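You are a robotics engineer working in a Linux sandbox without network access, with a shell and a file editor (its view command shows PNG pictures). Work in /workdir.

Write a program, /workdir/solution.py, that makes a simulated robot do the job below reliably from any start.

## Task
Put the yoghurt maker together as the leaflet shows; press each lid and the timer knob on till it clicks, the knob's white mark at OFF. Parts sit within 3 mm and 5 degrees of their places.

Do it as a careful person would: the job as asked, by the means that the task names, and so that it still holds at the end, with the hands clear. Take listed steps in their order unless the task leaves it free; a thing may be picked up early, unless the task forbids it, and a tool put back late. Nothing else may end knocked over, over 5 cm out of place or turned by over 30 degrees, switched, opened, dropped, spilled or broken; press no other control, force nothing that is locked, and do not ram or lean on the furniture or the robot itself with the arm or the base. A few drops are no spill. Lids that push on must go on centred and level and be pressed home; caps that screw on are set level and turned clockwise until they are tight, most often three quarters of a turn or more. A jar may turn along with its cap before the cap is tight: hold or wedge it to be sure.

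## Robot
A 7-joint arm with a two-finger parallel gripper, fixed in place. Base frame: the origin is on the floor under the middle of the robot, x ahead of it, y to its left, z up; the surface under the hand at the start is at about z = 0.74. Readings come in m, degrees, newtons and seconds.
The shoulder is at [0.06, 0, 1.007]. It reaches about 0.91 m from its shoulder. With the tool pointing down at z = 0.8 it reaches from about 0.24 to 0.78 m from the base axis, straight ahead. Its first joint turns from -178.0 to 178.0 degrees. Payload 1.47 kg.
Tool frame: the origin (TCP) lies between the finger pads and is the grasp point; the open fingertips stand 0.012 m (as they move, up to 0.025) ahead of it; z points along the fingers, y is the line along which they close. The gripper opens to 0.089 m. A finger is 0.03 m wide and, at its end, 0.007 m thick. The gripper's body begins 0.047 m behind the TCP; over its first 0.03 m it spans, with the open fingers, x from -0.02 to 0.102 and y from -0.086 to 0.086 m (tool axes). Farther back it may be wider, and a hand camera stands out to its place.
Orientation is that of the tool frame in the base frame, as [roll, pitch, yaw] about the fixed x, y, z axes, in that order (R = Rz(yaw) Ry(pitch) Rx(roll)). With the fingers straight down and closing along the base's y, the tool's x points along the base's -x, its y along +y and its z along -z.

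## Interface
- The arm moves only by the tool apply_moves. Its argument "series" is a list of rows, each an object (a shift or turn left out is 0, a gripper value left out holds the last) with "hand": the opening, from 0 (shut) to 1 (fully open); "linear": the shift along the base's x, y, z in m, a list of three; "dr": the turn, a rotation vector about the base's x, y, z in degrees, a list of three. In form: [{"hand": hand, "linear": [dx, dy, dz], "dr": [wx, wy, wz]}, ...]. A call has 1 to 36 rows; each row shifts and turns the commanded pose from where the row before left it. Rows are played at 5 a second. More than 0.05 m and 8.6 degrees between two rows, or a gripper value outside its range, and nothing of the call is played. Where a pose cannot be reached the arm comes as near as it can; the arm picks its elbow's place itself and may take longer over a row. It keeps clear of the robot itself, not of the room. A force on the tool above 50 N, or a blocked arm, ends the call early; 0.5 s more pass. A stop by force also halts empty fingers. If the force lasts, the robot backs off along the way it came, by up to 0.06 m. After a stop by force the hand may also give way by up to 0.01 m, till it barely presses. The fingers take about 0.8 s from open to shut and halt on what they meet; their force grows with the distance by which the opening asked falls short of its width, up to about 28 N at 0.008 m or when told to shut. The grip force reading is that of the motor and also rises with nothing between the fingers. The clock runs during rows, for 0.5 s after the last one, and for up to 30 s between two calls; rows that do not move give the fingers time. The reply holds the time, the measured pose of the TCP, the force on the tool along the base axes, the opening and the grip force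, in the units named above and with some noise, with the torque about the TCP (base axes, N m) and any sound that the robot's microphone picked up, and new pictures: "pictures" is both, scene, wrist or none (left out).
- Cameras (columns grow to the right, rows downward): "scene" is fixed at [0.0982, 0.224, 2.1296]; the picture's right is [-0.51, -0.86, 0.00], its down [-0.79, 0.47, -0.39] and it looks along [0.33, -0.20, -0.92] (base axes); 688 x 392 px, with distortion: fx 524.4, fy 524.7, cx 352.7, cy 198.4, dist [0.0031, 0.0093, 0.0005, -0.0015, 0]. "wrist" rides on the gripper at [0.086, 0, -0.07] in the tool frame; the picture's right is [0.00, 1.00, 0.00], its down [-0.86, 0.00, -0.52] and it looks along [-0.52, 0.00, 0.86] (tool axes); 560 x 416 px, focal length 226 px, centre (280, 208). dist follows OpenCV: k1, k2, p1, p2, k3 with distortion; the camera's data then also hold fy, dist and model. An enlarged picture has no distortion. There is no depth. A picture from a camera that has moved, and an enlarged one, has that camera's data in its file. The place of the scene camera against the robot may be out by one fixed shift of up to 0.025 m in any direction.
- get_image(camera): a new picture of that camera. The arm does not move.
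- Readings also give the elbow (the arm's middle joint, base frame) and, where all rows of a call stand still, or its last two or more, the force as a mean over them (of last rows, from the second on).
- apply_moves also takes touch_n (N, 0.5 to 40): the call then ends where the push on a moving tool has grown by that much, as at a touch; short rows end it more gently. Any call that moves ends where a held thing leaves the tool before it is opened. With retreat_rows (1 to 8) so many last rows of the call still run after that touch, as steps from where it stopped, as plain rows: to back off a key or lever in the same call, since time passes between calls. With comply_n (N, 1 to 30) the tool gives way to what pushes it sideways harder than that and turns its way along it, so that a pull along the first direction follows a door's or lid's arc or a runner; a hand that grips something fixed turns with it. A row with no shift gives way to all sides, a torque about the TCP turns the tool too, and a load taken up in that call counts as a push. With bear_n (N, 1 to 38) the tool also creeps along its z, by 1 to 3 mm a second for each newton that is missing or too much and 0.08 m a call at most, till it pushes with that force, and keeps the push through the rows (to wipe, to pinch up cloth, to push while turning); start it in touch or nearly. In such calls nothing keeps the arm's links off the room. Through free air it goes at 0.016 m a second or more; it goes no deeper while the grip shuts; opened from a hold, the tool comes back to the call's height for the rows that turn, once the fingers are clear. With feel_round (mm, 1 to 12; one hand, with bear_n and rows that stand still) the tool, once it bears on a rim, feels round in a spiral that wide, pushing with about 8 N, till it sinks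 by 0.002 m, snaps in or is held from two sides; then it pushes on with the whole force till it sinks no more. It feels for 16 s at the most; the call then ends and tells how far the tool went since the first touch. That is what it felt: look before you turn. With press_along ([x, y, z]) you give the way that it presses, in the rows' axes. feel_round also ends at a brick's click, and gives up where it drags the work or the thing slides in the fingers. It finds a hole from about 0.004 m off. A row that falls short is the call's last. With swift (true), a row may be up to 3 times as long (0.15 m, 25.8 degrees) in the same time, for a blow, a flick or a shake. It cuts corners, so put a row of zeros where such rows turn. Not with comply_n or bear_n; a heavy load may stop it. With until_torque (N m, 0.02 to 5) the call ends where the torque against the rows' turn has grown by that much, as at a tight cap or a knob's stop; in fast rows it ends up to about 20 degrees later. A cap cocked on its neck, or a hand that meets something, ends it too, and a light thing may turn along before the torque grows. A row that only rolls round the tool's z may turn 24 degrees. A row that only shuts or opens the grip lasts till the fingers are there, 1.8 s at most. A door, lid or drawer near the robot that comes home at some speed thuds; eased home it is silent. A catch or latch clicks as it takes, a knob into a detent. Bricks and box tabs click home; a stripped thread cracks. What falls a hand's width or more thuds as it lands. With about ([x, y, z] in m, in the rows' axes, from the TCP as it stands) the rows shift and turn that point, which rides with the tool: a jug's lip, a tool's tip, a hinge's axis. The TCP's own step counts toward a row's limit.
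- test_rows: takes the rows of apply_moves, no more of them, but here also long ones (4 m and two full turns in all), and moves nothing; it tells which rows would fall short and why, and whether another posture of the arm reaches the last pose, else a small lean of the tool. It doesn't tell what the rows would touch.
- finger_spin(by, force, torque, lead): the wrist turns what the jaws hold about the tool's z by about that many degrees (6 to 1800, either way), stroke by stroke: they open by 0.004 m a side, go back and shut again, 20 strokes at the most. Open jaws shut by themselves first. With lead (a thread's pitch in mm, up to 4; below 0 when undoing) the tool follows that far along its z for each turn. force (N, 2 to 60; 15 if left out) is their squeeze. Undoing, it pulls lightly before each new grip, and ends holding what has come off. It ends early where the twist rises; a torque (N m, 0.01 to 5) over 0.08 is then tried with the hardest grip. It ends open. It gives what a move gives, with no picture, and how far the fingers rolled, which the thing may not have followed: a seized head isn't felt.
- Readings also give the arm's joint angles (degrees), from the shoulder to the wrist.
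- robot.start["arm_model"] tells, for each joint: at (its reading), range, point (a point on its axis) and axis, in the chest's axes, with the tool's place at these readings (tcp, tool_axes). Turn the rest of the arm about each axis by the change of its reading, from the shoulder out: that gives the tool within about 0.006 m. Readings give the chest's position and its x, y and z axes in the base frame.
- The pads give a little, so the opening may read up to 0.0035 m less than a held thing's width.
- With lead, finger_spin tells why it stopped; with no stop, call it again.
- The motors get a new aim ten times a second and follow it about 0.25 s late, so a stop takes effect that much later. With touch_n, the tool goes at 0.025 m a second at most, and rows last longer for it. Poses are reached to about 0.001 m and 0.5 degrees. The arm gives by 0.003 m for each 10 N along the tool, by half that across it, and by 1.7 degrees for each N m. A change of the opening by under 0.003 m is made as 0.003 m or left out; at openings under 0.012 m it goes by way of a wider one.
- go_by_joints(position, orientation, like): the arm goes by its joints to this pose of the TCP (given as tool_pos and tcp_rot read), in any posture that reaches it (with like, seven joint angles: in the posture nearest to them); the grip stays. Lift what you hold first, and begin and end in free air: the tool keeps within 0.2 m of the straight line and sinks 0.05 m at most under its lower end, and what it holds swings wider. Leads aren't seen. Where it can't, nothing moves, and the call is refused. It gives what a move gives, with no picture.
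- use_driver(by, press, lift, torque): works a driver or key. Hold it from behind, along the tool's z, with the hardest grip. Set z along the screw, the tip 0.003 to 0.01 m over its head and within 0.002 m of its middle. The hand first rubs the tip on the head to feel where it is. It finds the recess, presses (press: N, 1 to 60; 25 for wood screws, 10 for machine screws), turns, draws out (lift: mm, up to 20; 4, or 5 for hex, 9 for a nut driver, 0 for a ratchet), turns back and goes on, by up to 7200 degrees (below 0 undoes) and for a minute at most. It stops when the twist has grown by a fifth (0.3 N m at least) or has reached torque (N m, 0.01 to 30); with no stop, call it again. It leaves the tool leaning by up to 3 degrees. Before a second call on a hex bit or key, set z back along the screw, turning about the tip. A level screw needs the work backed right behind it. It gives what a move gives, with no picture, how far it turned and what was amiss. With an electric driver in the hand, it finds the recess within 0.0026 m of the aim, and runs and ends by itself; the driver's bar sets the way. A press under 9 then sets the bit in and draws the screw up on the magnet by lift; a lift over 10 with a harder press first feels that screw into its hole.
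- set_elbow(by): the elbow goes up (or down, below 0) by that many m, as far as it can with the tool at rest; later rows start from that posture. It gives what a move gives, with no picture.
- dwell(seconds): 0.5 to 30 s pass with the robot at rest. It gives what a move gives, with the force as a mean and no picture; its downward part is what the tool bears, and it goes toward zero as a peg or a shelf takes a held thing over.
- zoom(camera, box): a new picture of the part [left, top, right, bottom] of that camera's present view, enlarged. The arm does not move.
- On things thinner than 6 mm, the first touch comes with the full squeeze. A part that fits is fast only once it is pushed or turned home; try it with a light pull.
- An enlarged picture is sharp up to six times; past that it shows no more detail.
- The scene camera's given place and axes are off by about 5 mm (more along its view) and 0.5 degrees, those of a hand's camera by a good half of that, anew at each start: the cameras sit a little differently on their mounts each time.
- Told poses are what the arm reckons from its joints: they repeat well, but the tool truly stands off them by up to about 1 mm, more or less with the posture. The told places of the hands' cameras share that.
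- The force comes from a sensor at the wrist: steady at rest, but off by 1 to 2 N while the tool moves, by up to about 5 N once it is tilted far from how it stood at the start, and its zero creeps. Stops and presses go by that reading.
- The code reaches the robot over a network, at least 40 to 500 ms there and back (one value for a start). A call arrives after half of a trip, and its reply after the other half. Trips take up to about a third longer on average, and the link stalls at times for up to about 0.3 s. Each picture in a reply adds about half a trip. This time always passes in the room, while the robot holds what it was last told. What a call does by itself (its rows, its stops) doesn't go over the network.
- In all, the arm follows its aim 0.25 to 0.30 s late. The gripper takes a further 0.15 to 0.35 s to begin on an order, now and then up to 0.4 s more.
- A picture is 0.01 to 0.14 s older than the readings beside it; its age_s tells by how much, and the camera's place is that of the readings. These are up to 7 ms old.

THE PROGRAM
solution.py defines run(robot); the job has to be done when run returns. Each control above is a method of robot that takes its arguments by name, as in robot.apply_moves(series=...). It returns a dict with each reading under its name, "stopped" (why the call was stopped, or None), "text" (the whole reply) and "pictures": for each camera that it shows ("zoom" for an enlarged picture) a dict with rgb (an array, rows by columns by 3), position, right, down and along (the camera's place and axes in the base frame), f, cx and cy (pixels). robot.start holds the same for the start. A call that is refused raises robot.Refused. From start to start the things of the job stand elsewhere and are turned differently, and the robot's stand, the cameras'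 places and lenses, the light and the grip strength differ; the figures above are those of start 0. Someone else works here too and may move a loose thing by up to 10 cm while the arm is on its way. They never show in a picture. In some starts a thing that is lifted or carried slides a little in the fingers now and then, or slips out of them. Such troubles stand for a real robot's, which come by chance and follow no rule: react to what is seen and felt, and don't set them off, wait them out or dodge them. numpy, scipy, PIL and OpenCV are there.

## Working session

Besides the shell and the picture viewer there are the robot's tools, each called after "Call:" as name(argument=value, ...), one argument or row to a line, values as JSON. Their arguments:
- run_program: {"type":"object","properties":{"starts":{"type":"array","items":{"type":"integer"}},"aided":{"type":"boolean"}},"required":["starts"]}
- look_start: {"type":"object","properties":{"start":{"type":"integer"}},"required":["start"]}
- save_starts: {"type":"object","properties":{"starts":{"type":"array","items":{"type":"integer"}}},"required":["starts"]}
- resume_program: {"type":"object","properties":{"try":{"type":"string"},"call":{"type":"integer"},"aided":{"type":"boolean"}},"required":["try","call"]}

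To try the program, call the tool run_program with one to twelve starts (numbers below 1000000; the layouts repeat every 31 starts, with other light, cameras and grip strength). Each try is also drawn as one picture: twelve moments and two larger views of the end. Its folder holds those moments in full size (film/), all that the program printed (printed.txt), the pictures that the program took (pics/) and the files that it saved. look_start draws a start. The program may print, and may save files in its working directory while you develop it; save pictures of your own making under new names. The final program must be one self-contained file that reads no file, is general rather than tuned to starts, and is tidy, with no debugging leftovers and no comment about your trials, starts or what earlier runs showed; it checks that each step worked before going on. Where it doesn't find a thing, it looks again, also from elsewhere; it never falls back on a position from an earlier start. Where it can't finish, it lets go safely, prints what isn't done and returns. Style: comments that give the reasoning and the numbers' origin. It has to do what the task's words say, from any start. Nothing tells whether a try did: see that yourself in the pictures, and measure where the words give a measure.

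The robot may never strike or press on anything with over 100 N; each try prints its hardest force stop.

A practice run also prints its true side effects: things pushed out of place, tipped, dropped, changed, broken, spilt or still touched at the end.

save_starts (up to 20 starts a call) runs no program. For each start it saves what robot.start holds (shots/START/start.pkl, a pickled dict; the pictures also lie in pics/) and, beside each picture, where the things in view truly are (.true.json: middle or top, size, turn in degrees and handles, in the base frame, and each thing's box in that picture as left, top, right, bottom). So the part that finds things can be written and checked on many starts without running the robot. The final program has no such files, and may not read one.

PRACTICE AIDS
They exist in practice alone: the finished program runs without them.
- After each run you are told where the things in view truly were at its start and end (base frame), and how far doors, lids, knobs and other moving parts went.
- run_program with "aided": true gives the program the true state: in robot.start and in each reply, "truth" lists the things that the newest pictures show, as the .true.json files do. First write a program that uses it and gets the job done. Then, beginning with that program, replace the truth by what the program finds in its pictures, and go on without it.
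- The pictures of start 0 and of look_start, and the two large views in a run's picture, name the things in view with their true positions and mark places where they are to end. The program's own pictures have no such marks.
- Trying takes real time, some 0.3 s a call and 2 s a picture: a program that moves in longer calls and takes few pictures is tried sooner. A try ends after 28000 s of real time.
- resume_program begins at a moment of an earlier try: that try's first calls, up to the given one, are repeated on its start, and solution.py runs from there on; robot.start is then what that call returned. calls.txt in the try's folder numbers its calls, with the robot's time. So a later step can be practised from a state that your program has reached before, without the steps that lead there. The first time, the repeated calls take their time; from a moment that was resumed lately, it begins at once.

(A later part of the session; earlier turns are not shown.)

Call:
run_program(
  starts=[28,29,30,54,52,49],
)

```text
start 28: the program ran to its end; ended at 749 s after 473 calls; force stops 0; side effects: none; picture: runs/028_start28/film.png
truly, at the start (base frame, m): yoghurt maker base middle [0.603, 0.02, 0.773], turned -90.0 degrees; green jar rack middle [0.665, -0.228, 0.78], turned -79.0 degrees; glass yoghurt jar middle [0.451, -0.142, 0.775], turned -75.0 degrees; glass yoghurt jar middle [0.528, -0.4, 0.775], turned -8.0 degrees; glass yoghurt jar middle [0.469, -0.235, 0.775], turned 8.0 degrees; glass yoghurt jar middle [0.447, -0.316, 0.775], turned 94.0 degrees; glass yoghurt jar middle [0.765, -0.424, 0.775], turned -35.0 degrees; clear dome cover middle [0.682, 0.298, 0.789], turned -87.0 degrees; yellow jar lid middle [0.411, 0.134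, 0.747], turned -5.0 degrees; yellow jar lid middle [0.505, 0.261, 0.747], turned 107.0 degrees; yellow jar lid middle [0.328, 0.229, 0.747], turned -2.0 degrees; yellow jar lid middle [0.47, 0.48, 0.747], turned 101.0 degrees; yellow jar lid middle [0.589, 0.472, 0.747], turned 34.0 degrees; black timer knob middle [0.375, 0.032, 0.749], turned 93.0 degrees
truly, at the end (base frame, m): yoghurt maker base middle [0.603, 0.02, 0.773], turned -90.0 degrees; green jar rack middle [0.631, 0.02, 0.814], turned -90.0 degrees; glass yoghurt jar middle [0.681, -0.017, 0.809], turned -86.0 degrees; glass yoghurt jar middle [0.611, 0.08, 0.809], turned -28.0 degrees; glass yoghurt jar middle [0.681, 0.057, 0.809], turned 119.0 degrees; glass yoghurt jar middle [0.611, -0.04, 0.809], turned -166.0 degrees; glass yoghurt jar middle [0.567, 0.02, 0.809], turned -4.0 degrees; clear dome cover middle [0.631, 0.02, 0.847], turned -111.0 degrees; yellow jar lid middle [0.681, 0.057, 0.84], turned -69.0 degrees; yellow jar lid middle [0.611, -0.04, 0.84], turned -63.0 degrees; yellow jar lid middle [0.681, -0.017, 0.84], turned -48.0 degrees; yellow jar lid middle [0.611, 0.08, 0.84], turned 66.0 degrees; yellow jar lid middle [0.567, 0.02, 0.84], turned 79.0 degrees; black timer knob middle [0.495, 0.02, 0.786], turned -90.0 degrees
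The yoghurt maker is put together.

start 29: the program ran to its end; ended at 788 s after 476 calls; force stops 0; side effects: none; picture: runs/028_start29/film.png
truly, at the start (base frame, m): yoghurt maker base middle [0.602, -0.03, 0.773], turned -90.0 degrees; green jar rack middle [0.695, -0.275, 0.78], turned -76.0 degrees; glass yoghurt jar middle [0.348, -0.079, 0.775], turned -87.0 degrees; glass yoghurt jar middle [0.411, -0.274, 0.775], turned -168.0 degrees; glass yoghurt jar middle [0.576, -0.495, 0.775], turned -140.0 degrees; glass yoghurt jar middle [0.466, -0.395, 0.775], turned 7.0 degrees; glass yoghurt jar middle [0.382, -0.489, 0.775], turned -91.0 degrees; clear dome cover middle [0.64, 0.211, 0.789], turned -93.0 degrees; yellow jar lid middle [0.373, 0.08, 0.747], turned 28.0 degrees; yellow jar lid middle [0.458, 0.206, 0.747], turned 45.0 degrees; yellow jar lid middle [0.36, 0.249, 0.747], turned -14.0 degrees; yellow jar lid middle [0.434, 0.422, 0.747], turned 68.0 degrees; yellow jar lid middle [0.706, 0.399, 0.747], turned -70.0 degrees; black timer knob middle [0.408, -0.156, 0.749], turned 132.0 degrees
truly, at the end (base frame, m): yoghurt maker base middle [0.603, -0.03, 0.773], turned -90.0 degrees; green jar rack middle [0.631, -0.031, 0.814], turned -90.0 degrees; glass yoghurt jar middle [0.681, -0.068, 0.809], turned -121.0 degrees; glass yoghurt jar middle [0.681, 0.006, 0.809], turned -83.0 degrees; glass yoghurt jar middle [0.567, -0.03, 0.809], turned -99.0 degrees; glass yoghurt jar middle [0.61, -0.09, 0.809], turned 112.0 degrees; glass yoghurt jar middle [0.611, 0.029, 0.809], turned -91.0 degrees; clear dome cover middle [0.631, -0.03, 0.847], turned -118.0 degrees; yellow jar lid middle [0.681, -0.068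, 0.84], turned 8.0 degrees; yellow jar lid middle [0.61, -0.09, 0.84], turned -109.0 degrees; yellow jar lid middle [0.681, 0.006, 0.84], turned -99.0 degrees; yellow jar lid middle [0.611, 0.029, 0.84], turned 29.0 degrees; yellow jar lid middle [0.567, -0.03, 0.84], turned -71.0 degrees; black timer knob middle [0.495, -0.03, 0.786], turned -91.0 degrees
Looking again: the jar is not where it was seen.
The yoghurt maker is put together.

start 30: the program ran to its end; ended at 1040 s after 574 calls; force stops 0; side effects: none; picture: runs/028_start30/film.png
truly, at the start (base frame, m): yoghurt maker base middle [0.616, 0.03, 0.773], turned -92.0 degrees; green jar rack middle [0.681, -0.254, 0.78], turned 106.0 degrees; glass yoghurt jar middle [0.401, 0.051, 0.775], turned 0.0 degrees; glass yoghurt jar middle [0.508, -0.415, 0.775], turned 178.0 degrees; glass yoghurt jar middle [0.508, -0.177, 0.775], turned 72.0 degrees; glass yoghurt jar middle [0.371, -0.217, 0.775], turned 92.0 degrees; glass yoghurt jar middle [0.744, -0.449, 0.775], turned -79.0 degrees; clear dome cover middle [0.69, 0.264, 0.789], turned -90.0 degrees; yellow jar lid middle [0.417, 0.133, 0.747], turned 68.0 degrees; yellow jar lid middle [0.435, 0.278, 0.747], turned -159.0 degrees; yellow jar lid middle [0.492, 0.366, 0.747], turned -171.0 degrees; yellow jar lid middle [0.527, 0.463, 0.747], turned 79.0 degrees; yellow jar lid middle [0.628, 0.479, 0.747], turned -152.0 degrees; black timer knob middle [0.432, -0.017, 0.749], turned -112.0 degrees
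truly, at the end (base frame, m): yoghurt maker base middle [0.616, 0.03, 0.773], turned -92.0 degrees; green jar rack middle [0.643, 0.029, 0.814], turned 124.0 degrees; glass yoghurt jar middle [0.692, -0.009, 0.809], turned -47.0 degrees; glass yoghurt jar middle [0.625, 0.09, 0.809], turned 161.0 degrees; glass yoghurt jar middle [0.621, -0.03, 0.809], turned 75.0 degrees; glass yoghurt jar middle [0.694, 0.064, 0.809], turned 175.0 degrees; glass yoghurt jar middle [0.579, 0.031, 0.809], turned -42.0 degrees; clear dome cover middle [0.643, 0.029, 0.847], turned -112.0 degrees; yellow jar lid middle [0.692, -0.009, 0.84], turned 46.0 degrees; yellow jar lid middle [0.694, 0.064, 0.84], turned -115.0 degrees; yellow jar lid middle [0.621, -0.03, 0.84], turned 138.0 degrees; yellow jar lid middle [0.625, 0.09, 0.84], turned 47.0 degrees; yellow jar lid middle [0.579, 0.031, 0.84], turned -159.0 degrees; black timer knob middle [0.508, 0.034, 0.786], turned -92.0 degrees
Looking again: the part slipped out of the fingers.
Looking again: the part slipped out of the fingers.
The yoghurt maker is put together.

start 54: the program ran to its end; ended at 841 s after 543 calls; force stops 0; side effects: none; picture: runs/028_start54/film.png
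truly, at the start (base frame, m): yoghurt maker base middle [0.66, 0.031, 0.773], turned -89.0 degrees; green jar rack middle [0.633, -0.209, 0.78], turned 89.0 degrees; glass yoghurt jar middle [0.519, -0.376, 0.775], turned 121.0 degrees; glass yoghurt jar middle [0.378, -0.129, 0.775], turned 85.0 degrees; glass yoghurt jar middle [0.466, -0.194, 0.775], turned 174.0 degrees; glass yoghurt jar middle [0.415, -0.355, 0.775], turned 158.0 degrees; glass yoghurt jar middle [0.739, -0.453, 0.775], turned 179.0 degrees; clear dome cover middle [0.696, 0.281, 0.789], turned -91.0 degrees; yellow jar lid middle [0.374, 0.112, 0.747], turned 164.0 degrees; yellow jar lid middle [0.468, 0.171, 0.747], turned 169.0 degrees; yellow jar lid middle [0.458, 0.357, 0.747], turned -62.0 degrees; yellow jar lid middle [0.532, 0.467, 0.747], turned 149.0 degrees; yellow jar lid middle [0.798, 0.448, 0.747], turned 135.0 degrees; black timer knob middle [0.468, -0.024, 0.749], turned 126.0 degrees
truly, at the end (base frame, m): yoghurt maker base middle [0.66, 0.031, 0.773], turned -89.0 degrees; green jar rack middle [0.688, 0.031, 0.814], turned 127.0 degrees; glass yoghurt jar middle [0.666, 0.091, 0.809], turned 98.0 degrees; glass yoghurt jar middle [0.74, -0.004, 0.809], turned 76.0 degrees; glass yoghurt jar middle [0.737, 0.07, 0.809], turned -110.0 degrees; glass yoghurt jar middle [0.669, -0.029, 0.809], turned -96.0 degrees; glass yoghurt jar middle [0.625, 0.03, 0.809], turned -150.0 degrees; clear dome cover middle [0.688, 0.031, 0.847], turned -107.0 degrees; yellow jar lid middle [0.74, -0.004, 0.84], turned 145.0 degrees; yellow jar lid middle [0.737, 0.07, 0.84], turned -169.0 degrees; yellow jar lid middle [0.669, -0.029, 0.84], turned -115.0 degrees; yellow jar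 lid middle [0.666, 0.091, 0.84], turned 120.0 degrees; yellow jar lid middle [0.625, 0.03, 0.84], turned 85.0 degrees; black timer knob middle [0.553, 0.028, 0.786], turned -88.0 degrees; leaflet middle [0.929, 0.02, 0.873], turned -90.0 degrees
Looking again: the jar is not where it was seen.
The yoghurt maker is put together.

start 52: the program ran to its end; ended at 836 s after 480 calls; force stops 0; side effects: none; picture: runs/028_start52/film.png
truly, at the start (base frame, m): yoghurt maker base middle [0.652, -0.09, 0.773], turned -79.0 degrees; green jar rack middle [0.759, -0.454, 0.78], turned -102.0 degrees; glass yoghurt jar middle [0.639, -0.286, 0.775], turned -178.0 degrees; glass yoghurt jar middle [0.447, -0.335, 0.775], turned 83.0 degrees; glass yoghurt jar middle [0.564, -0.394, 0.775], turned -65.0 degrees; glass yoghurt jar middle [0.574, -0.615, 0.775], turned -93.0 degrees; glass yoghurt jar middle [0.434, -0.555, 0.775], turned -102.0 degrees; clear dome cover middle [0.69, 0.164, 0.789], turned -90.0 degrees; yellow jar lid middle [0.383, 0.059, 0.747], turned 86.0 degrees; yellow jar lid middle [0.342, 0.175, 0.747], turned -58.0 degrees; yellow jar lid middle [0.457, 0.151, 0.747], turned -116.0 degrees; yellow jar lid middle [0.568, 0.351, 0.747], turned -68.0 degrees; yellow jar lid middle [0.747, 0.315, 0.747], turned -89.0 degrees; black timer knob middle [0.456, -0.239, 0.749], turned -57.0 degrees
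truly, at the end (base frame, m): yoghurt maker base middle [0.652, -0.09, 0.773], turned -79.0 degrees; green jar rack middle [0.678, -0.084, 0.814], turned -79.0 degrees; glass yoghurt jar middle [0.67, -0.147, 0.809], turned -82.0 degrees; glass yoghurt jar middle [0.735, -0.111, 0.809], turned 100.0 degrees; glass yoghurt jar middle [0.721, -0.038, 0.809], turned 32.0 degrees; glass yoghurt jar middle [0.616, -0.096, 0.809], turned -32.0 degrees; glass yoghurt jar middle [0.647, -0.03, 0.809], turned -97.0 degrees; clear dome cover middle [0.679, -0.085, 0.847], turned -114.0 degrees; yellow jar lid middle [0.735, -0.111, 0.84], turned 52.0 degrees; yellow jar lid middle [0.721, -0.038, 0.84], turned -122.0 degrees; yellow jar lid middle [0.67, -0.147, 0.84], turned -150.0 degrees; yellow jar lid middle [0.647, -0.03, 0.84], turned -82.0 degrees; yellow jar lid middle [0.616, -0.096, 0.84], turned 167.0 degrees; black timer knob middle [0.546, -0.11, 0.786], turned -79.0 degrees; leaflet middle [0.929, -0.08, 0.873], turned -90.0 degrees
The yoghurt maker is put together.

start 49: the program ran to its end; ended at 767 s after 553 calls; force stops 0; side effects: none; picture: runs/028_start49/film.png
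truly, at the start (base frame, m): yoghurt maker base middle [0.675, -0.022, 0.773], turned -91.0 degrees; green jar rack middle [0.737, -0.261, 0.78], turned 89.0 degrees; glass yoghurt jar middle [0.411, -0.042, 0.775], turned 161.0 degrees; glass yoghurt jar middle [0.429, -0.247, 0.775], turned -109.0 degrees; glass yoghurt jar middle [0.422, -0.338, 0.775], turned 177.0 degrees; glass yoghurt jar middle [0.742, -0.512, 0.775], turned 161.0 degrees; glass yoghurt jar middle [0.6, -0.435, 0.775], turned 9.0 degrees; clear dome cover middle [0.722, 0.219, 0.789], turned -88.0 degrees; yellow jar lid middle [0.413, 0.054, 0.747], turned -94.0 degrees; yellow jar lid middle [0.454, 0.157, 0.747], turned 27.0 degrees; yellow jar lid middle [0.405, 0.262, 0.747], turned 48.0 degrees; yellow jar lid middle [0.506, 0.392, 0.747], turned -70.0 degrees; yellow jar lid middle [0.679, 0.449, 0.747], turned 40.0 degrees; black timer knob middle [0.521, -0.168, 0.749], turned 111.0 degrees
truly, at the end (base frame, m): yoghurt maker base middle [0.675, -0.022, 0.773], turned -91.0 degrees; green jar rack middle [0.704, -0.022, 0.814], turned 125.0 degrees; glass yoghurt jar middle [0.753, -0.06, 0.809], turned 130.0 degrees; glass yoghurt jar middle [0.754, 0.014, 0.809], turned -20.0 degrees; glass yoghurt jar middle [0.683, -0.082, 0.809], turned -84.0 degrees; glass yoghurt jar middle [0.64, -0.022, 0.809], turned -162.0 degrees; glass yoghurt jar middle [0.685, 0.038, 0.809], turned -11.0 degrees; clear dome cover middle [0.702, -0.022, 0.847], turned -109.0 degrees; yellow jar lid middle [0.753, -0.06, 0.84], turned -110.0 degrees; yellow jar lid middle [0.754, 0.014, 0.84], turned 48.0 degrees; yellow jar lid middle [0.683, -0.082, 0.84], turned -3.0 degrees; yellow jar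 lid middle [0.685, 0.038, 0.84], turned -91.0 degrees; yellow jar lid middle [0.64, -0.022, 0.84], turned 34.0 degrees; black timer knob middle [0.568, -0.02, 0.786], turned -90.0 degrees
Looking again: the part slipped out of the fingers.
Looking again: the part slipped out of the fingers.
The yoghurt maker is put together.
```

Call:
run_program(
  starts=[2017,3050,4101,5555,7003,90210],
)

```text
start 2017: the program ran to its end; ended at 777 s after 529 calls; force stops 0; side effects: none; picture: runs/029_start2017/film.png
truly, at the start (base frame, m): yoghurt maker base middle [0.601, 0.03, 0.773], turned -92.0 degrees; green jar rack middle [0.691, -0.236, 0.78], turned -75.0 degrees; glass yoghurt jar middle [0.465, -0.179, 0.775], turned 149.0 degrees; glass yoghurt jar middle [0.351, -0.304, 0.775], turned 144.0 degrees; glass yoghurt jar middle [0.361, -0.399, 0.775], turned -124.0 degrees; glass yoghurt jar middle [0.52, -0.335, 0.775], turned -126.0 degrees; glass yoghurt jar middle [0.688, -0.484, 0.775], turned -88.0 degrees; clear dome cover middle [0.678, 0.321, 0.789], turned 0.0 degrees; yellow jar lid middle [0.355, 0.09, 0.747], turned 124.0 degrees; yellow jar lid middle [0.417, 0.224, 0.747], turned 121.0 degrees; yellow jar lid middle [0.366, 0.367, 0.747], turned -32.0 degrees; yellow jar lid middle [0.505, 0.367, 0.747], turned -27.0 degrees; yellow jar lid middle [0.758, 0.495, 0.747], turned -109.0 degrees; black timer knob middle [0.407, -0.028, 0.749], turned -157.0 degrees
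truly, at the end (base frame, m): yoghurt maker base middle [0.601, 0.03, 0.773], turned -92.0 degrees; green jar rack middle [0.628, 0.03, 0.814], turned -20.0 degrees; glass yoghurt jar middle [0.68, 0.064, 0.809], turned -142.0 degrees; glass yoghurt jar middle [0.677, -0.01, 0.809], turned 152.0 degrees; glass yoghurt jar middle [0.606, -0.03, 0.809], turned -16.0 degrees; glass yoghurt jar middle [0.61, 0.09, 0.809], turned -153.0 degrees; glass yoghurt jar middle [0.565, 0.032, 0.809], turned -50.0 degrees; clear dome cover middle [0.629, 0.029, 0.847], turned -24.0 degrees; yellow jar lid middle [0.677, -0.01, 0.84], turned 102.0 degrees; yellow jar lid middle [0.68, 0.064, 0.84], turned 159.0 degrees; yellow jar lid middle [0.606, -0.03, 0.84], turned -99.0 degrees; yellow jar lid middle [0.61, 0.09, 0.84], turned -139.0 degrees; yellow jar lid middle [0.565, 0.032, 0.84], turned -77.0 degrees; black timer knob middle [0.494, 0.034, 0.786], turned -93.0 degrees
The yoghurt maker is put together.

start 3050: the program ran to its end; ended at 836 s after 491 calls; force stops 0; side effects: none; picture: runs/029_start3050/film.png
truly, at the start (base frame, m): yoghurt maker base middle [0.614, 0.023, 0.773], turned -91.0 degrees; green jar rack middle [0.672, -0.228, 0.78], turned -81.0 degrees; glass yoghurt jar middle [0.307, -0.141, 0.775], turned 50.0 degrees; glass yoghurt jar middle [0.416, -0.216, 0.775], turned -74.0 degrees; glass yoghurt jar middle [0.505, -0.17, 0.775], turned -71.0 degrees; glass yoghurt jar middle [0.567, -0.39, 0.775], turned -81.0 degrees; glass yoghurt jar middle [0.782, -0.397, 0.775], turned 176.0 degrees; clear dome cover middle [0.674, 0.3, 0.789], turned -101.0 degrees; yellow jar lid middle [0.413, 0.155, 0.747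], turned -150.0 degrees; yellow jar lid middle [0.488, 0.293, 0.747], turned 12.0 degrees; yellow jar lid middle [0.317, 0.332, 0.747], turned -90.0 degrees; yellow jar lid middle [0.457, 0.505, 0.747], turned -109.0 degrees; yellow jar lid middle [0.717, 0.526, 0.747], turned -77.0 degrees; black timer knob middle [0.437, -0.012, 0.749], turned 179.0 degrees
truly, at the end (base frame, m): yoghurt maker base middle [0.614, 0.023, 0.773], turned -91.0 degrees; green jar rack middle [0.642, 0.022, 0.814], turned -91.0 degrees; glass yoghurt jar middle [0.693, -0.016, 0.809], turned 42.0 degrees; glass yoghurt jar middle [0.693, 0.058, 0.809], turned 5.0 degrees; glass yoghurt jar middle [0.621, -0.038, 0.809], turned 8.0 degrees; glass yoghurt jar middle [0.623, 0.082, 0.809], turned -102.0 degrees; glass yoghurt jar middle [0.579, 0.022, 0.809], turned -155.0 degrees; clear dome cover middle [0.642, 0.023, 0.847], turned -127.0 degrees; yellow jar lid middle [0.693, -0.016, 0.84], turned -176.0 degrees; yellow jar lid middle [0.621, -0.038, 0.84], turned -128.0 degrees; yellow jar lid middle [0.693, 0.058, 0.84], turned 154.0 degrees; yellow jar lid middle [0.623, 0.082, 0.84], turned -145.0 degrees; yellow jar lid middle [0.579, 0.022, 0.84], turned -114.0 degrees; black timer knob middle [0.507, 0.024, 0.786], turned -91.0 degrees
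The yoghurt maker is put together.

start 4101: the program ran to its end; ended at 1355 s after 927 calls; force stops 0; side effects: none; picture: runs/029_start4101/film.png
truly, at the start (base frame, m): yoghurt maker base middle [0.656, 0.028, 0.773], turned -87.0 degrees; green jar rack middle [0.664, -0.229, 0.78], turned -84.0 degrees; glass yoghurt jar middle [0.395, -0.31, 0.775], turned -40.0 degrees; glass yoghurt jar middle [0.364, -0.111, 0.775], turned -29.0 degrees; glass yoghurt jar middle [0.504, -0.355, 0.775], turned -4.0 degrees; glass yoghurt jar middle [0.557, -0.485, 0.775], turned -128.0 degrees; glass yoghurt jar middle [0.86, -0.312, 0.775], turned 6.0 degrees; clear dome cover middle [0.69, 0.264, 0.789], turned -90.0 degrees; yellow jar lid middle [0.456, 0.126, 0.747], turned 95.0 degrees; yellow jar lid middle [0.519, 0.258, 0.747], turned 21.0 degrees; yellow jar lid middle [0.438, 0.387, 0.747], turned 110.0 degrees; yellow jar lid middle [0.563, 0.426, 0.747], turned 137.0 degrees; yellow jar lid middle [0.685, 0.446, 0.747], turned 132.0 degrees; black timer knob middle [0.437, -0.044, 0.749], turned -80.0 degrees
truly, at the end (base frame, m): yoghurt maker base middle [0.656, 0.028, 0.773], turned -87.0 degrees; green jar rack middle [0.684, 0.029, 0.814], turned -88.0 degrees; glass yoghurt jar middle [0.733, 0.069, 0.809], turned 51.0 degrees; glass yoghurt jar middle [0.735, -0.006, 0.809], turned -42.0 degrees; glass yoghurt jar middle [0.666, -0.031, 0.809], turned 94.0 degrees; glass yoghurt jar middle [0.661, 0.088, 0.809], turned -141.0 degrees; glass yoghurt jar middle [0.62, 0.027, 0.809], turned 26.0 degrees; clear dome cover middle [0.683, 0.029, 0.847], turned -112.0 degrees; yellow jar lid middle [0.735, -0.006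, 0.84], turned 77.0 degrees; yellow jar lid middle [0.733, 0.069, 0.84], turned -87.0 degrees; yellow jar lid middle [0.666, -0.031, 0.84], turned 53.0 degrees; yellow jar lid middle [0.661, 0.088, 0.84], turned 115.0 degrees; yellow jar lid middle [0.62, 0.027, 0.84], turned 100.0 degrees; black timer knob middle [0.549, 0.023, 0.787], turned -88.0 degrees; leaflet middle [0.929, 0.02, 0.873], turned -90.0 degrees
Looking again: the knob is not seen on the spindle.
Looking again: no knob was found.
Looking again: the knob is not where it was seen.
Looking again: the knob is not where it was seen.
Looking again: the knob is not where it was seen.
Looking again: the knob is not where it was seen.
Looking again: the knob is not where it was seen.
Looking again: the knob is not where it was seen.
Looking again: the knob is not where it was seen.
Looking again: the knob is not where it was seen.
Looking again: the knob is not where it was seen.
Looking again: the knob is not where it was seen.
Looking again: the knob is not where it was seen.
Looking again: the knob is not where it was seen.
Looking again: the knob is not where it was seen.
Looking again: the knob is not where it was seen.
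Looking again: the knob is not where it was seen.
Looking again: the knob is not where it was seen.
Looking again: the knob is not where it was seen.
Looking again: the knob is not where it was seen.
Not done: 1 x knob not in place.

start 5555: the program ran to its end; ended at 956 s after 569 calls; force stops 0; side effects: none; picture: runs/029_start5555/film.png
truly, at the start (base frame, m): yoghurt maker base middle [0.599, 0.033, 0.773], turned -89.0 degrees; green jar rack middle [0.682, -0.249, 0.78], turned -83.0 degrees; glass yoghurt jar middle [0.5, -0.173, 0.775], turned 152.0 degrees; glass yoghurt jar middle [0.371, -0.188, 0.775], turned -42.0 degrees; glass yoghurt jar middle [0.486, -0.281, 0.775], turned -76.0 degrees; glass yoghurt jar middle [0.456, -0.399, 0.775], turned -21.0 degrees; glass yoghurt jar middle [0.76, -0.452, 0.775], turned -100.0 degrees; clear dome cover middle [0.703, 0.28, 0.789], turned -86.0 degrees; yellow jar lid middle [0.381, 0.168, 0.747], turned -8.0 degrees; yellow jar lid middle [0.487, 0.191, 0.747], turned 179.0 degrees; yellow jar lid middle [0.288, 0.255, 0.747], turned 119.0 degrees; yellow jar lid middle [0.452, 0.385, 0.747], turned 11.0 degrees; yellow jar lid middle [0.68, 0.449, 0.747], turned -2.0 degrees; black timer knob middle [0.383, 0.013, 0.749], turned 22.0 degrees
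truly, at the end (base frame, m): yoghurt maker base middle [0.599, 0.033, 0.773], turned -89.0 degrees; green jar rack middle [0.628, 0.033, 0.814], turned -89.0 degrees; glass yoghurt jar middle [0.677, 0.071, 0.809], turned -137.0 degrees; glass yoghurt jar middle [0.679, -0.003, 0.809], turned -46.0 degrees; glass yoghurt jar middle [0.608, -0.027, 0.809], turned 24.0 degrees; glass yoghurt jar middle [0.606, 0.092, 0.809], turned -33.0 degrees; glass yoghurt jar middle [0.564, 0.032, 0.809], turned -69.0 degrees; clear dome cover middle [0.628, 0.033, 0.847], turned -105.0 degrees; yellow jar lid middle [0.677, 0.071, 0.84], turned 28.0 degrees; yellow jar lid middle [0.608, -0.027, 0.84], turned 145.0 degrees; yellow jar lid middle [0.679, -0.003, 0.84], turned 70.0 degrees; yellow jar lid middle [0.606, 0.092, 0.84], turned -19.0 degrees; yellow jar lid middle [0.564, 0.032, 0.84], turned -47.0 degrees; black timer knob middle [0.492, 0.031, 0.786], turned -90.0 degrees
Looking again: the jar is not where it was seen.
Looking again: the part slipped out of the fingers.
Looking again: the part slipped out of the fingers.
The yoghurt maker is put together.

start 7003: the program ran to its end; ended at 955 s after 661 calls; force stops 0; side effects: none; picture: runs/029_start7003/film.png
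truly, at the start (base frame, m): yoghurt maker base middle [0.603, 0.02, 0.773], turned -90.0 degrees; green jar rack middle [0.665, -0.228, 0.78], turned -79.0 degrees; glass yoghurt jar middle [0.451, -0.142, 0.775], turned -75.0 degrees; glass yoghurt jar middle [0.528, -0.4, 0.775], turned -8.0 degrees; glass yoghurt jar middle [0.469, -0.235, 0.775], turned 8.0 degrees; glass yoghurt jar middle [0.447, -0.316, 0.775], turned 94.0 degrees; glass yoghurt jar middle [0.765, -0.424, 0.775], turned -35.0 degrees; clear dome cover middle [0.682, 0.298, 0.789], turned -87.0 degrees; yellow jar lid middle [0.411, 0.134, 0.747], turned -5.0 degrees; yellow jar lid middle [0.505, 0.261, 0.747], turned 107.0 degrees; yellow jar lid middle [0.328, 0.229, 0.747], turned -2.0 degrees; yellow jar lid middle [0.47, 0.48, 0.747], turned 101.0 degrees; yellow jar lid middle [0.589, 0.472, 0.747], turned 34.0 degrees; black timer knob middle [0.375, 0.032, 0.749], turned 93.0 degrees
truly, at the end (base frame, m): yoghurt maker base middle [0.603, 0.02, 0.773], turned -90.0 degrees; green jar rack middle [0.63, 0.02, 0.814], turned -90.0 degrees; glass yoghurt jar middle [0.681, -0.017, 0.809], turned -100.0 degrees; glass yoghurt jar middle [0.61, -0.04, 0.809], turned 132.0 degrees; glass yoghurt jar middle [0.681, 0.057, 0.809], turned 121.0 degrees; glass yoghurt jar middle [0.567, 0.021, 0.809], turned 124.0 degrees; glass yoghurt jar middle [0.611, 0.081, 0.809], turned -64.0 degrees; clear dome cover middle [0.631, 0.02, 0.847], turned -112.0 degrees; yellow jar lid middle [0.567, 0.021, 0.84], turned -2.0 degrees; yellow jar lid middle [0.681, 0.057, 0.84], turned -4.0 degrees; yellow jar lid middle [0.681, -0.017, 0.84], turned -47.0 degrees; yellow jar lid middle [0.61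, -0.04, 0.84], turned 83.0 degrees; yellow jar lid middle [0.611, 0.081, 0.84], turned 14.0 degrees; black timer knob middle [0.495, 0.02, 0.786], turned -91.0 degrees
Looking again: the jar is not where it was seen.
Looking again: the part slipped out of the fingers.
Looking again: the fingers met something at the jar.
Looking again: the lid found nothing to rest on.
Looking again: the part slipped out of the fingers.
The yoghurt maker is put together.

start 90210: the program ran to its end; ended at 692 s after 482 calls; force stops 0; side effects: none; picture: runs/029_start90210/film.png
truly, at the start (base frame, m): yoghurt maker base middle [0.603, 0.02, 0.773], turned -90.0 degrees; green jar rack middle [0.7, -0.222, 0.78], turned 177.0 degrees; glass yoghurt jar middle [0.359, -0.06, 0.775], turned 26.0 degrees; glass yoghurt jar middle [0.532, -0.21, 0.775], turned -66.0 degrees; glass yoghurt jar middle [0.505, -0.305, 0.775], turned 130.0 degrees; glass yoghurt jar middle [0.509, -0.405, 0.775], turned 99.0 degrees; glass yoghurt jar middle [0.666, -0.487, 0.775], turned 176.0 degrees; clear dome cover middle [0.701, 0.264, 0.789], turned -89.0 degrees; yellow jar lid middle [0.374, 0.125, 0.747], turned 45.0 degrees; yellow jar lid middle [0.504, 0.21, 0.747], turned 30.0 degrees; yellow jar lid middle [0.495, 0.345, 0.747], turned 16.0 degrees; yellow jar lid middle [0.534, 0.434, 0.747], turned -77.0 degrees; yellow jar lid middle [0.663, 0.434, 0.747], turned 20.0 degrees; black timer knob middle [0.456, -0.168, 0.749], turned -146.0 degrees
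truly, at the end (base frame, m): yoghurt maker base middle [0.603, 0.02, 0.773], turned -90.0 degrees; green jar rack middle [0.63, 0.02, 0.814], turned -162.0 degrees; glass yoghurt jar middle [0.681, -0.017, 0.809], turned 0.0 degrees; glass yoghurt jar middle [0.68, 0.056, 0.809], turned 34.0 degrees; glass yoghurt jar middle [0.612, -0.04, 0.809], turned -139.0 degrees; glass yoghurt jar middle [0.61, 0.079, 0.809], turned 84.0 degrees; glass yoghurt jar middle [0.567, 0.02, 0.809], turned -149.0 degrees; clear dome cover middle [0.631, 0.02, 0.847], turned -109.0 degrees; yellow jar lid middle [0.681, -0.017, 0.84], turned 20.0 degrees; yellow jar lid middle [0.68, 0.056, 0.84], turned -88.0 degrees; yellow jar lid middle [0.612, -0.04, 0.84], turned -39.0 degrees; yellow jar lid middle [0.61, 0.079, 0.84], turned -147.0 degrees; yellow jar lid middle [0.567, 0.02, 0.84], turned -15.0 degrees; black timer knob middle [0.495, 0.02, 0.786], turned -90.0 degrees
The yoghurt maker is put together.
```

View /workdir/runs/028_start30/film.png

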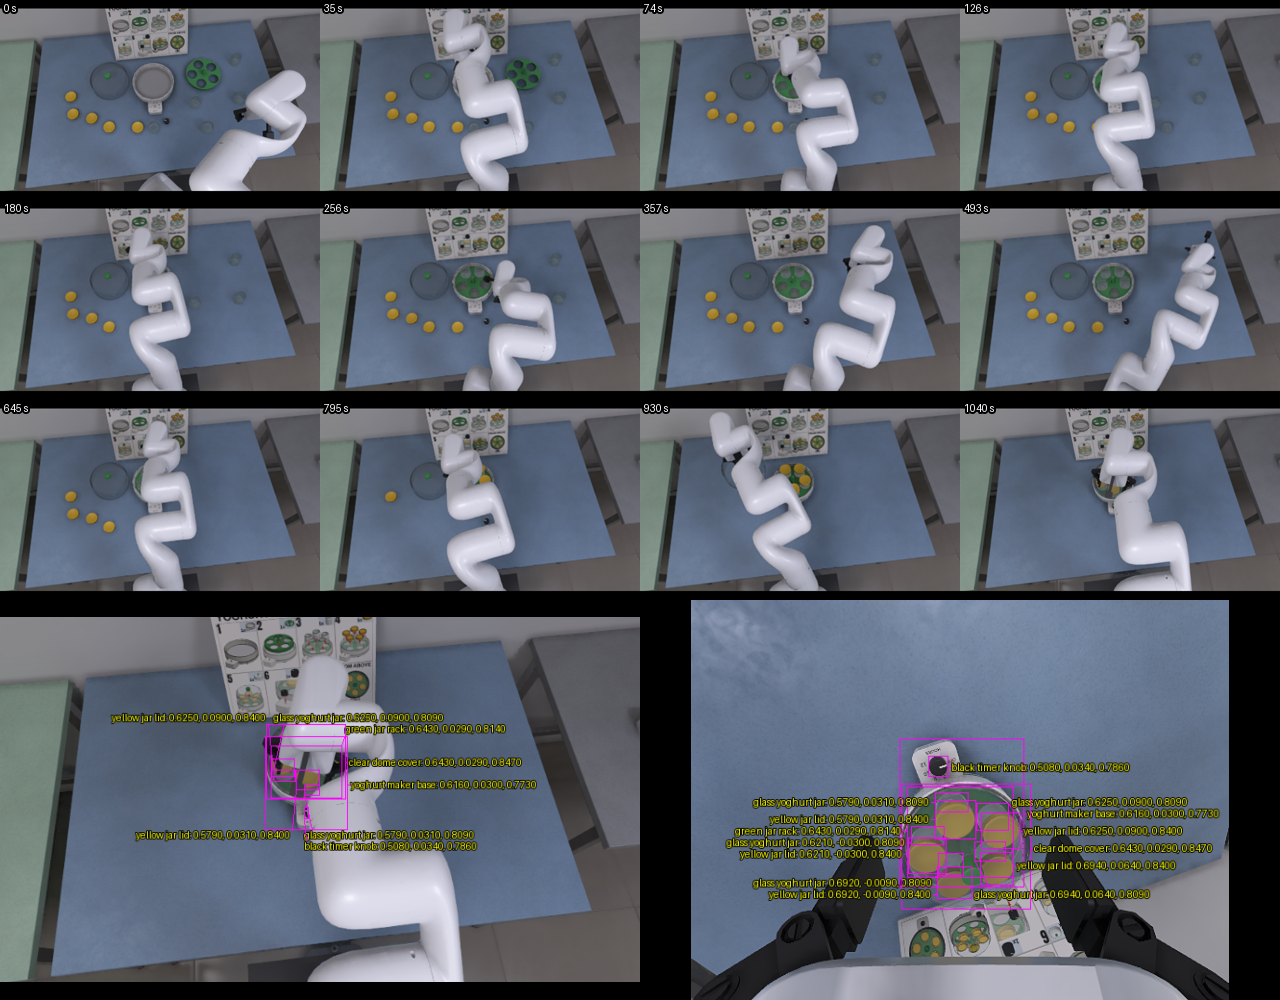

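```bash
cd /workdir && grep -n "slipped out" -B8 -A6 solution.py | head -40; for s in 30 49; do echo "== $s"; grep -n "get_image" runs/028_start$s/calls.txt | awk '{printf "%s ", $2} END {print ""}'; done
```

```text
927-    def play(self, steps, **stops):
928-        """Plays (shift, turn) rows; tells whether they all ran."""
929-        rows = [{"hand": float(np.clip(self.opening / FULL_GAP, 0, 1)),
930-                 "linear": [float(v) for v in shift], "dr": [float(v) for v in swing]}
931-                for shift, swing in steps]
932-        for first in range(0, len(rows), 36):
933-            self._note(self._call("apply_moves", series=rows[first:first + 36], **stops))
934-            if "left the tool" in str(self.stopped):
935:                raise Trouble("the part slipped out of the fingers")
936-            if self.stopped:
937-                return False
938-        return True
939-
940-    def rest(self, rows=2, **stops):
941-        return self.play([(np.zeros(3), np.zeros(3))] * rows, **stops)
== 30
7.6 11.2 14.8 88.2 91.9 95.5 220.8 224.4 228.0 469.9 473.6 477.3 573.6 577.1 580.7 900.5 904.0 907.6 957.4 961.0 964.5 
== 49
6.0 8.7 11.6 71.9 74.5 77.4 308.3 311.1 314.0 382.7 385.4 388.1 581.6 584.5 587.3 654.5 657.1 660.0 692.1 695.0 697.8 
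```

```bash
cd /workdir
grep -n "get_image" runs/029_start4101/calls.txt | awk '{printf "%s(%s) ", $1,$2} END {print ""}' | cut -c1-900; ls runs/029_start4101/pics | grep wrist.png | tr '\n' ' ' | cut -c1-700; echo; sed -n 485,560p runs/029_start4101/calls.txt | awk '{printf "%s:%s ", $1,$4}'
```

```text
5:5(6.4) 7:7(9.3) 9:9(12.0) 49:49(68.4) 51:51(71.1) 53:53(74.0) 206:206(308.0) 208:208(310.7) 210:210(313.7) 400:400(558.1) 402:402(560.9) 404:404(563.8) 431:431(604.9) 433:433(607.6) 435:435(610.4) 464:464(654.6) 466:466(657.5) 468:468(660.3) 479:479(678.0) 481:481(681.5) 483:483(683.8) 485:485(686.1) 487:487(689.7) 508:508(722.5) 510:510(726.0) 512:512(729.2) 514:514(732.3) 516:516(735.8) 537:537(768.4) 539:539(771.1) 541:541(773.9) 556:556(795.0) 558:558(798.5) 560:560(801.3) 576:576(826.3) 578:578(829.8) 580:580(832.3) 582:582(834.8) 584:584(838.3) 605:605(868.0) 607:607(871.6) 609:609(874.1) 611:611(876.4) 613:613(879.9) 634:634(908.8) 636:636(911.5) 638:638(914.2) 654:654(938.1) 656:656(940.8) 658:658(943.5) 674:674(968.7) 676:676(972.2) 678:678(975.3) 680:680(978.4) 682:682(981.9) 703:703(1013.3) 705:705(1016.8) 707:707(1019.9) 709:709(1023.0) 711:711(1026.7) 732:732(1058.5) 734:7
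000_wrist.png 006_wrist.png 008_wrist.png 011_wrist.png 059_wrist.png 062_wrist.png 064_wrist.png 241_wrist.png 243_wrist.png 245_wrist.png 446_wrist.png 448_wrist.png 450_wrist.png 478_wrist.png 480_wrist.png 482_wrist.png 512_wrist.png 515_wrist.png 517_wrist.png 528_wrist.png 530_wrist.png 532_wrist.png 534_wrist.png 536_wrist.png 558_wrist.png 560_wrist.png 562_wrist.png 565_wrist.png 567_wrist.png 588_wrist.png 591_wrist.png 593_wrist.png 608_wrist.png 610_wrist.png 612_wrist.png 629_wrist.png 631_wrist.png 633_wrist.png 635_wrist.png 637_wrist.png 659_wrist.png 661_wrist.png 663_wrist.png 665_wrist.png 667_wrist.png 689_wrist.png 691_wrist.png 693_wrist.png 709_wrist.png 711_wrist.png 

485:get_image 486:apply_moves 487:get_image 488:apply_moves 489:zoom 490:apply_moves 491:zoom 492:apply_moves 493:zoom 494:apply_moves 495:apply_moves 496:zoom 497:apply_moves 498:apply_moves 499:zoom 500:apply_moves 501:zoom 502:apply_moves 503:zoom 504:apply_moves 505:apply_moves 506:go_by_joints 507:apply_moves 508:get_image 509:apply_moves 510:get_image 511:apply_moves 512:get_image 513:apply_moves 514:get_image 515:apply_moves 516:get_image 517:apply_moves 518:zoom 519:apply_moves 520:zoom 521:apply_moves 522:zoom 523:apply_moves 524:apply_moves 525:zoom 526:apply_moves 527:apply_moves 528:zoom 529:apply_moves 530:zoom 531:apply_moves 532:zoom 533:apply_moves 534:apply_moves 535:go_by_joints 536:apply_moves 537:get_image 538:apply_moves 539:get_image 540:apply_moves 541:get_image 542:apply_moves 543:apply_moves 544:zoom 545:apply_moves 546:apply_moves 547:zoom 548:apply_moves 549:zoom 550:apply_moves 551:zoom 552:apply_moves 553:apply_moves 554:go_by_joints 555:apply_moves 556:get_image 557:apply_moves 558:get_image 559:apply_moves 560:get_image 
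```

View /workdir/runs/029_start4101/film.png

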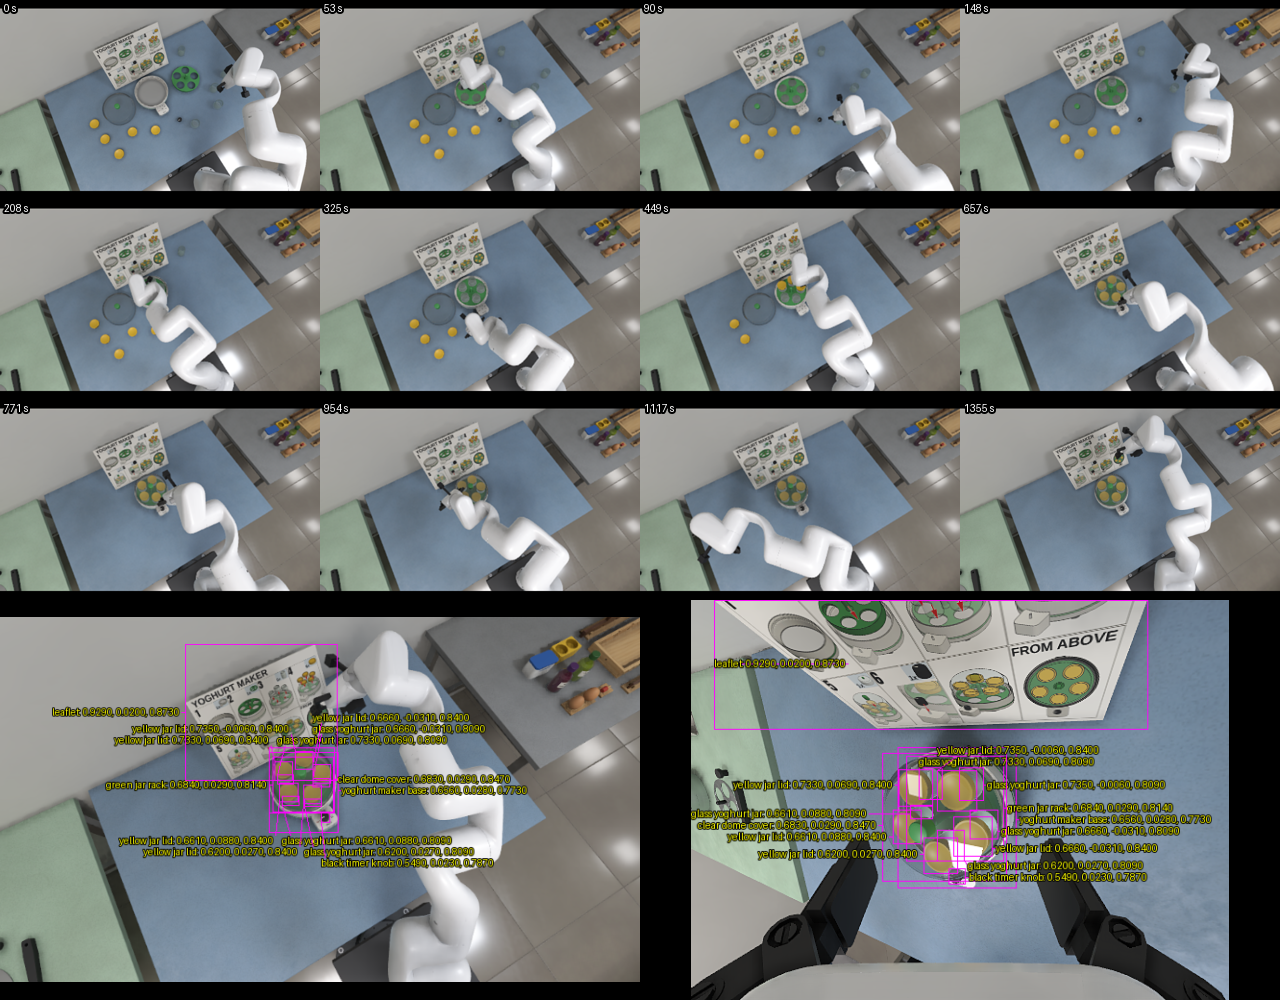

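```bash
cd /workdir && python3 - <<'E'
import cv2,glob,numpy as np
d='runs/029_start4101/pics/'
fs=sorted(glob.glob(d+'*.png'))
sel=[f for f in fs if 483<=int(f.split('/')[-1][:3])<=527 and 'zoom' in f]+[d+'515_wrist.png']
print(sel)
ims=[cv2.resize(cv2.imread(f),(420,312)) for f in sel]
for im,f in zip(ims,sel): cv2.putText(im,f.split('/')[-1],(4,14),0,0.5,(0,255,255),1)
while len(ims)%4: ims.append(ims[0]*0)
cv2.imwrite('v/a.png',np.vstack([np.hstack(ims[i:i+4]) for i in range(0,len(ims),4)]))
E
sed -n 436,478p runs/029_start4101/calls.txt | awk '{printf "%s:%s:%s ", $1,$2,$4}'
```

```text
['runs/029_start4101/pics/484_zoom.png', 'runs/029_start4101/pics/488_zoom.png', 'runs/029_start4101/pics/492_zoom.png', 'runs/029_start4101/pics/494_zoom.png', 'runs/029_start4101/pics/496_zoom.png', 'runs/029_start4101/pics/497_zoom.png', 'runs/029_start4101/pics/500_zoom.png', 'runs/029_start4101/pics/501_zoom.png', 'runs/029_start4101/pics/506_zoom.png', 'runs/029_start4101/pics/519_zoom.png', 'runs/029_start4101/pics/521_zoom.png', 'runs/029_start4101/pics/523_zoom.png', 'runs/029_start4101/pics/515_wrist.png']
436:613.8:apply_moves 437:613.9:zoom 438:616.8:apply_moves 439:623.4:apply_moves 440:623.5:zoom 441:624.3:apply_moves 442:626.1:apply_moves 443:627.5:apply_moves 444:627.6:zoom 445:630.3:apply_moves 446:630.4:zoom 447:632.2:apply_moves 448:632.3:zoom 449:632.4:zoom 450:633.4:apply_moves 451:638.8:apply_moves 452:638.9:zoom 453:639.0:zoom 454:640.2:apply_moves 455:642.6:apply_moves 456:644.4:apply_moves 457:645.6:apply_moves 458:645.7:zoom 459:646.8:apply_moves 460:648.8:apply_moves 461:650.4:apply_moves 462:652.3:go_by_joints 463:654.5:apply_moves 464:654.6:get_image 465:657.4:apply_moves 466:657.5:get_image 467:660.2:apply_moves 468:660.3:get_image 469:665.1:apply_moves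 470:665.2:zoom 471:667.2:apply_moves 472:667.3:zoom 473:669.9:apply_moves 474:670.0:zoom 475:673.2:apply_moves 476:674.4:apply_moves 477:677.1:go_by_joints 478:677.9:apply_moves 
```

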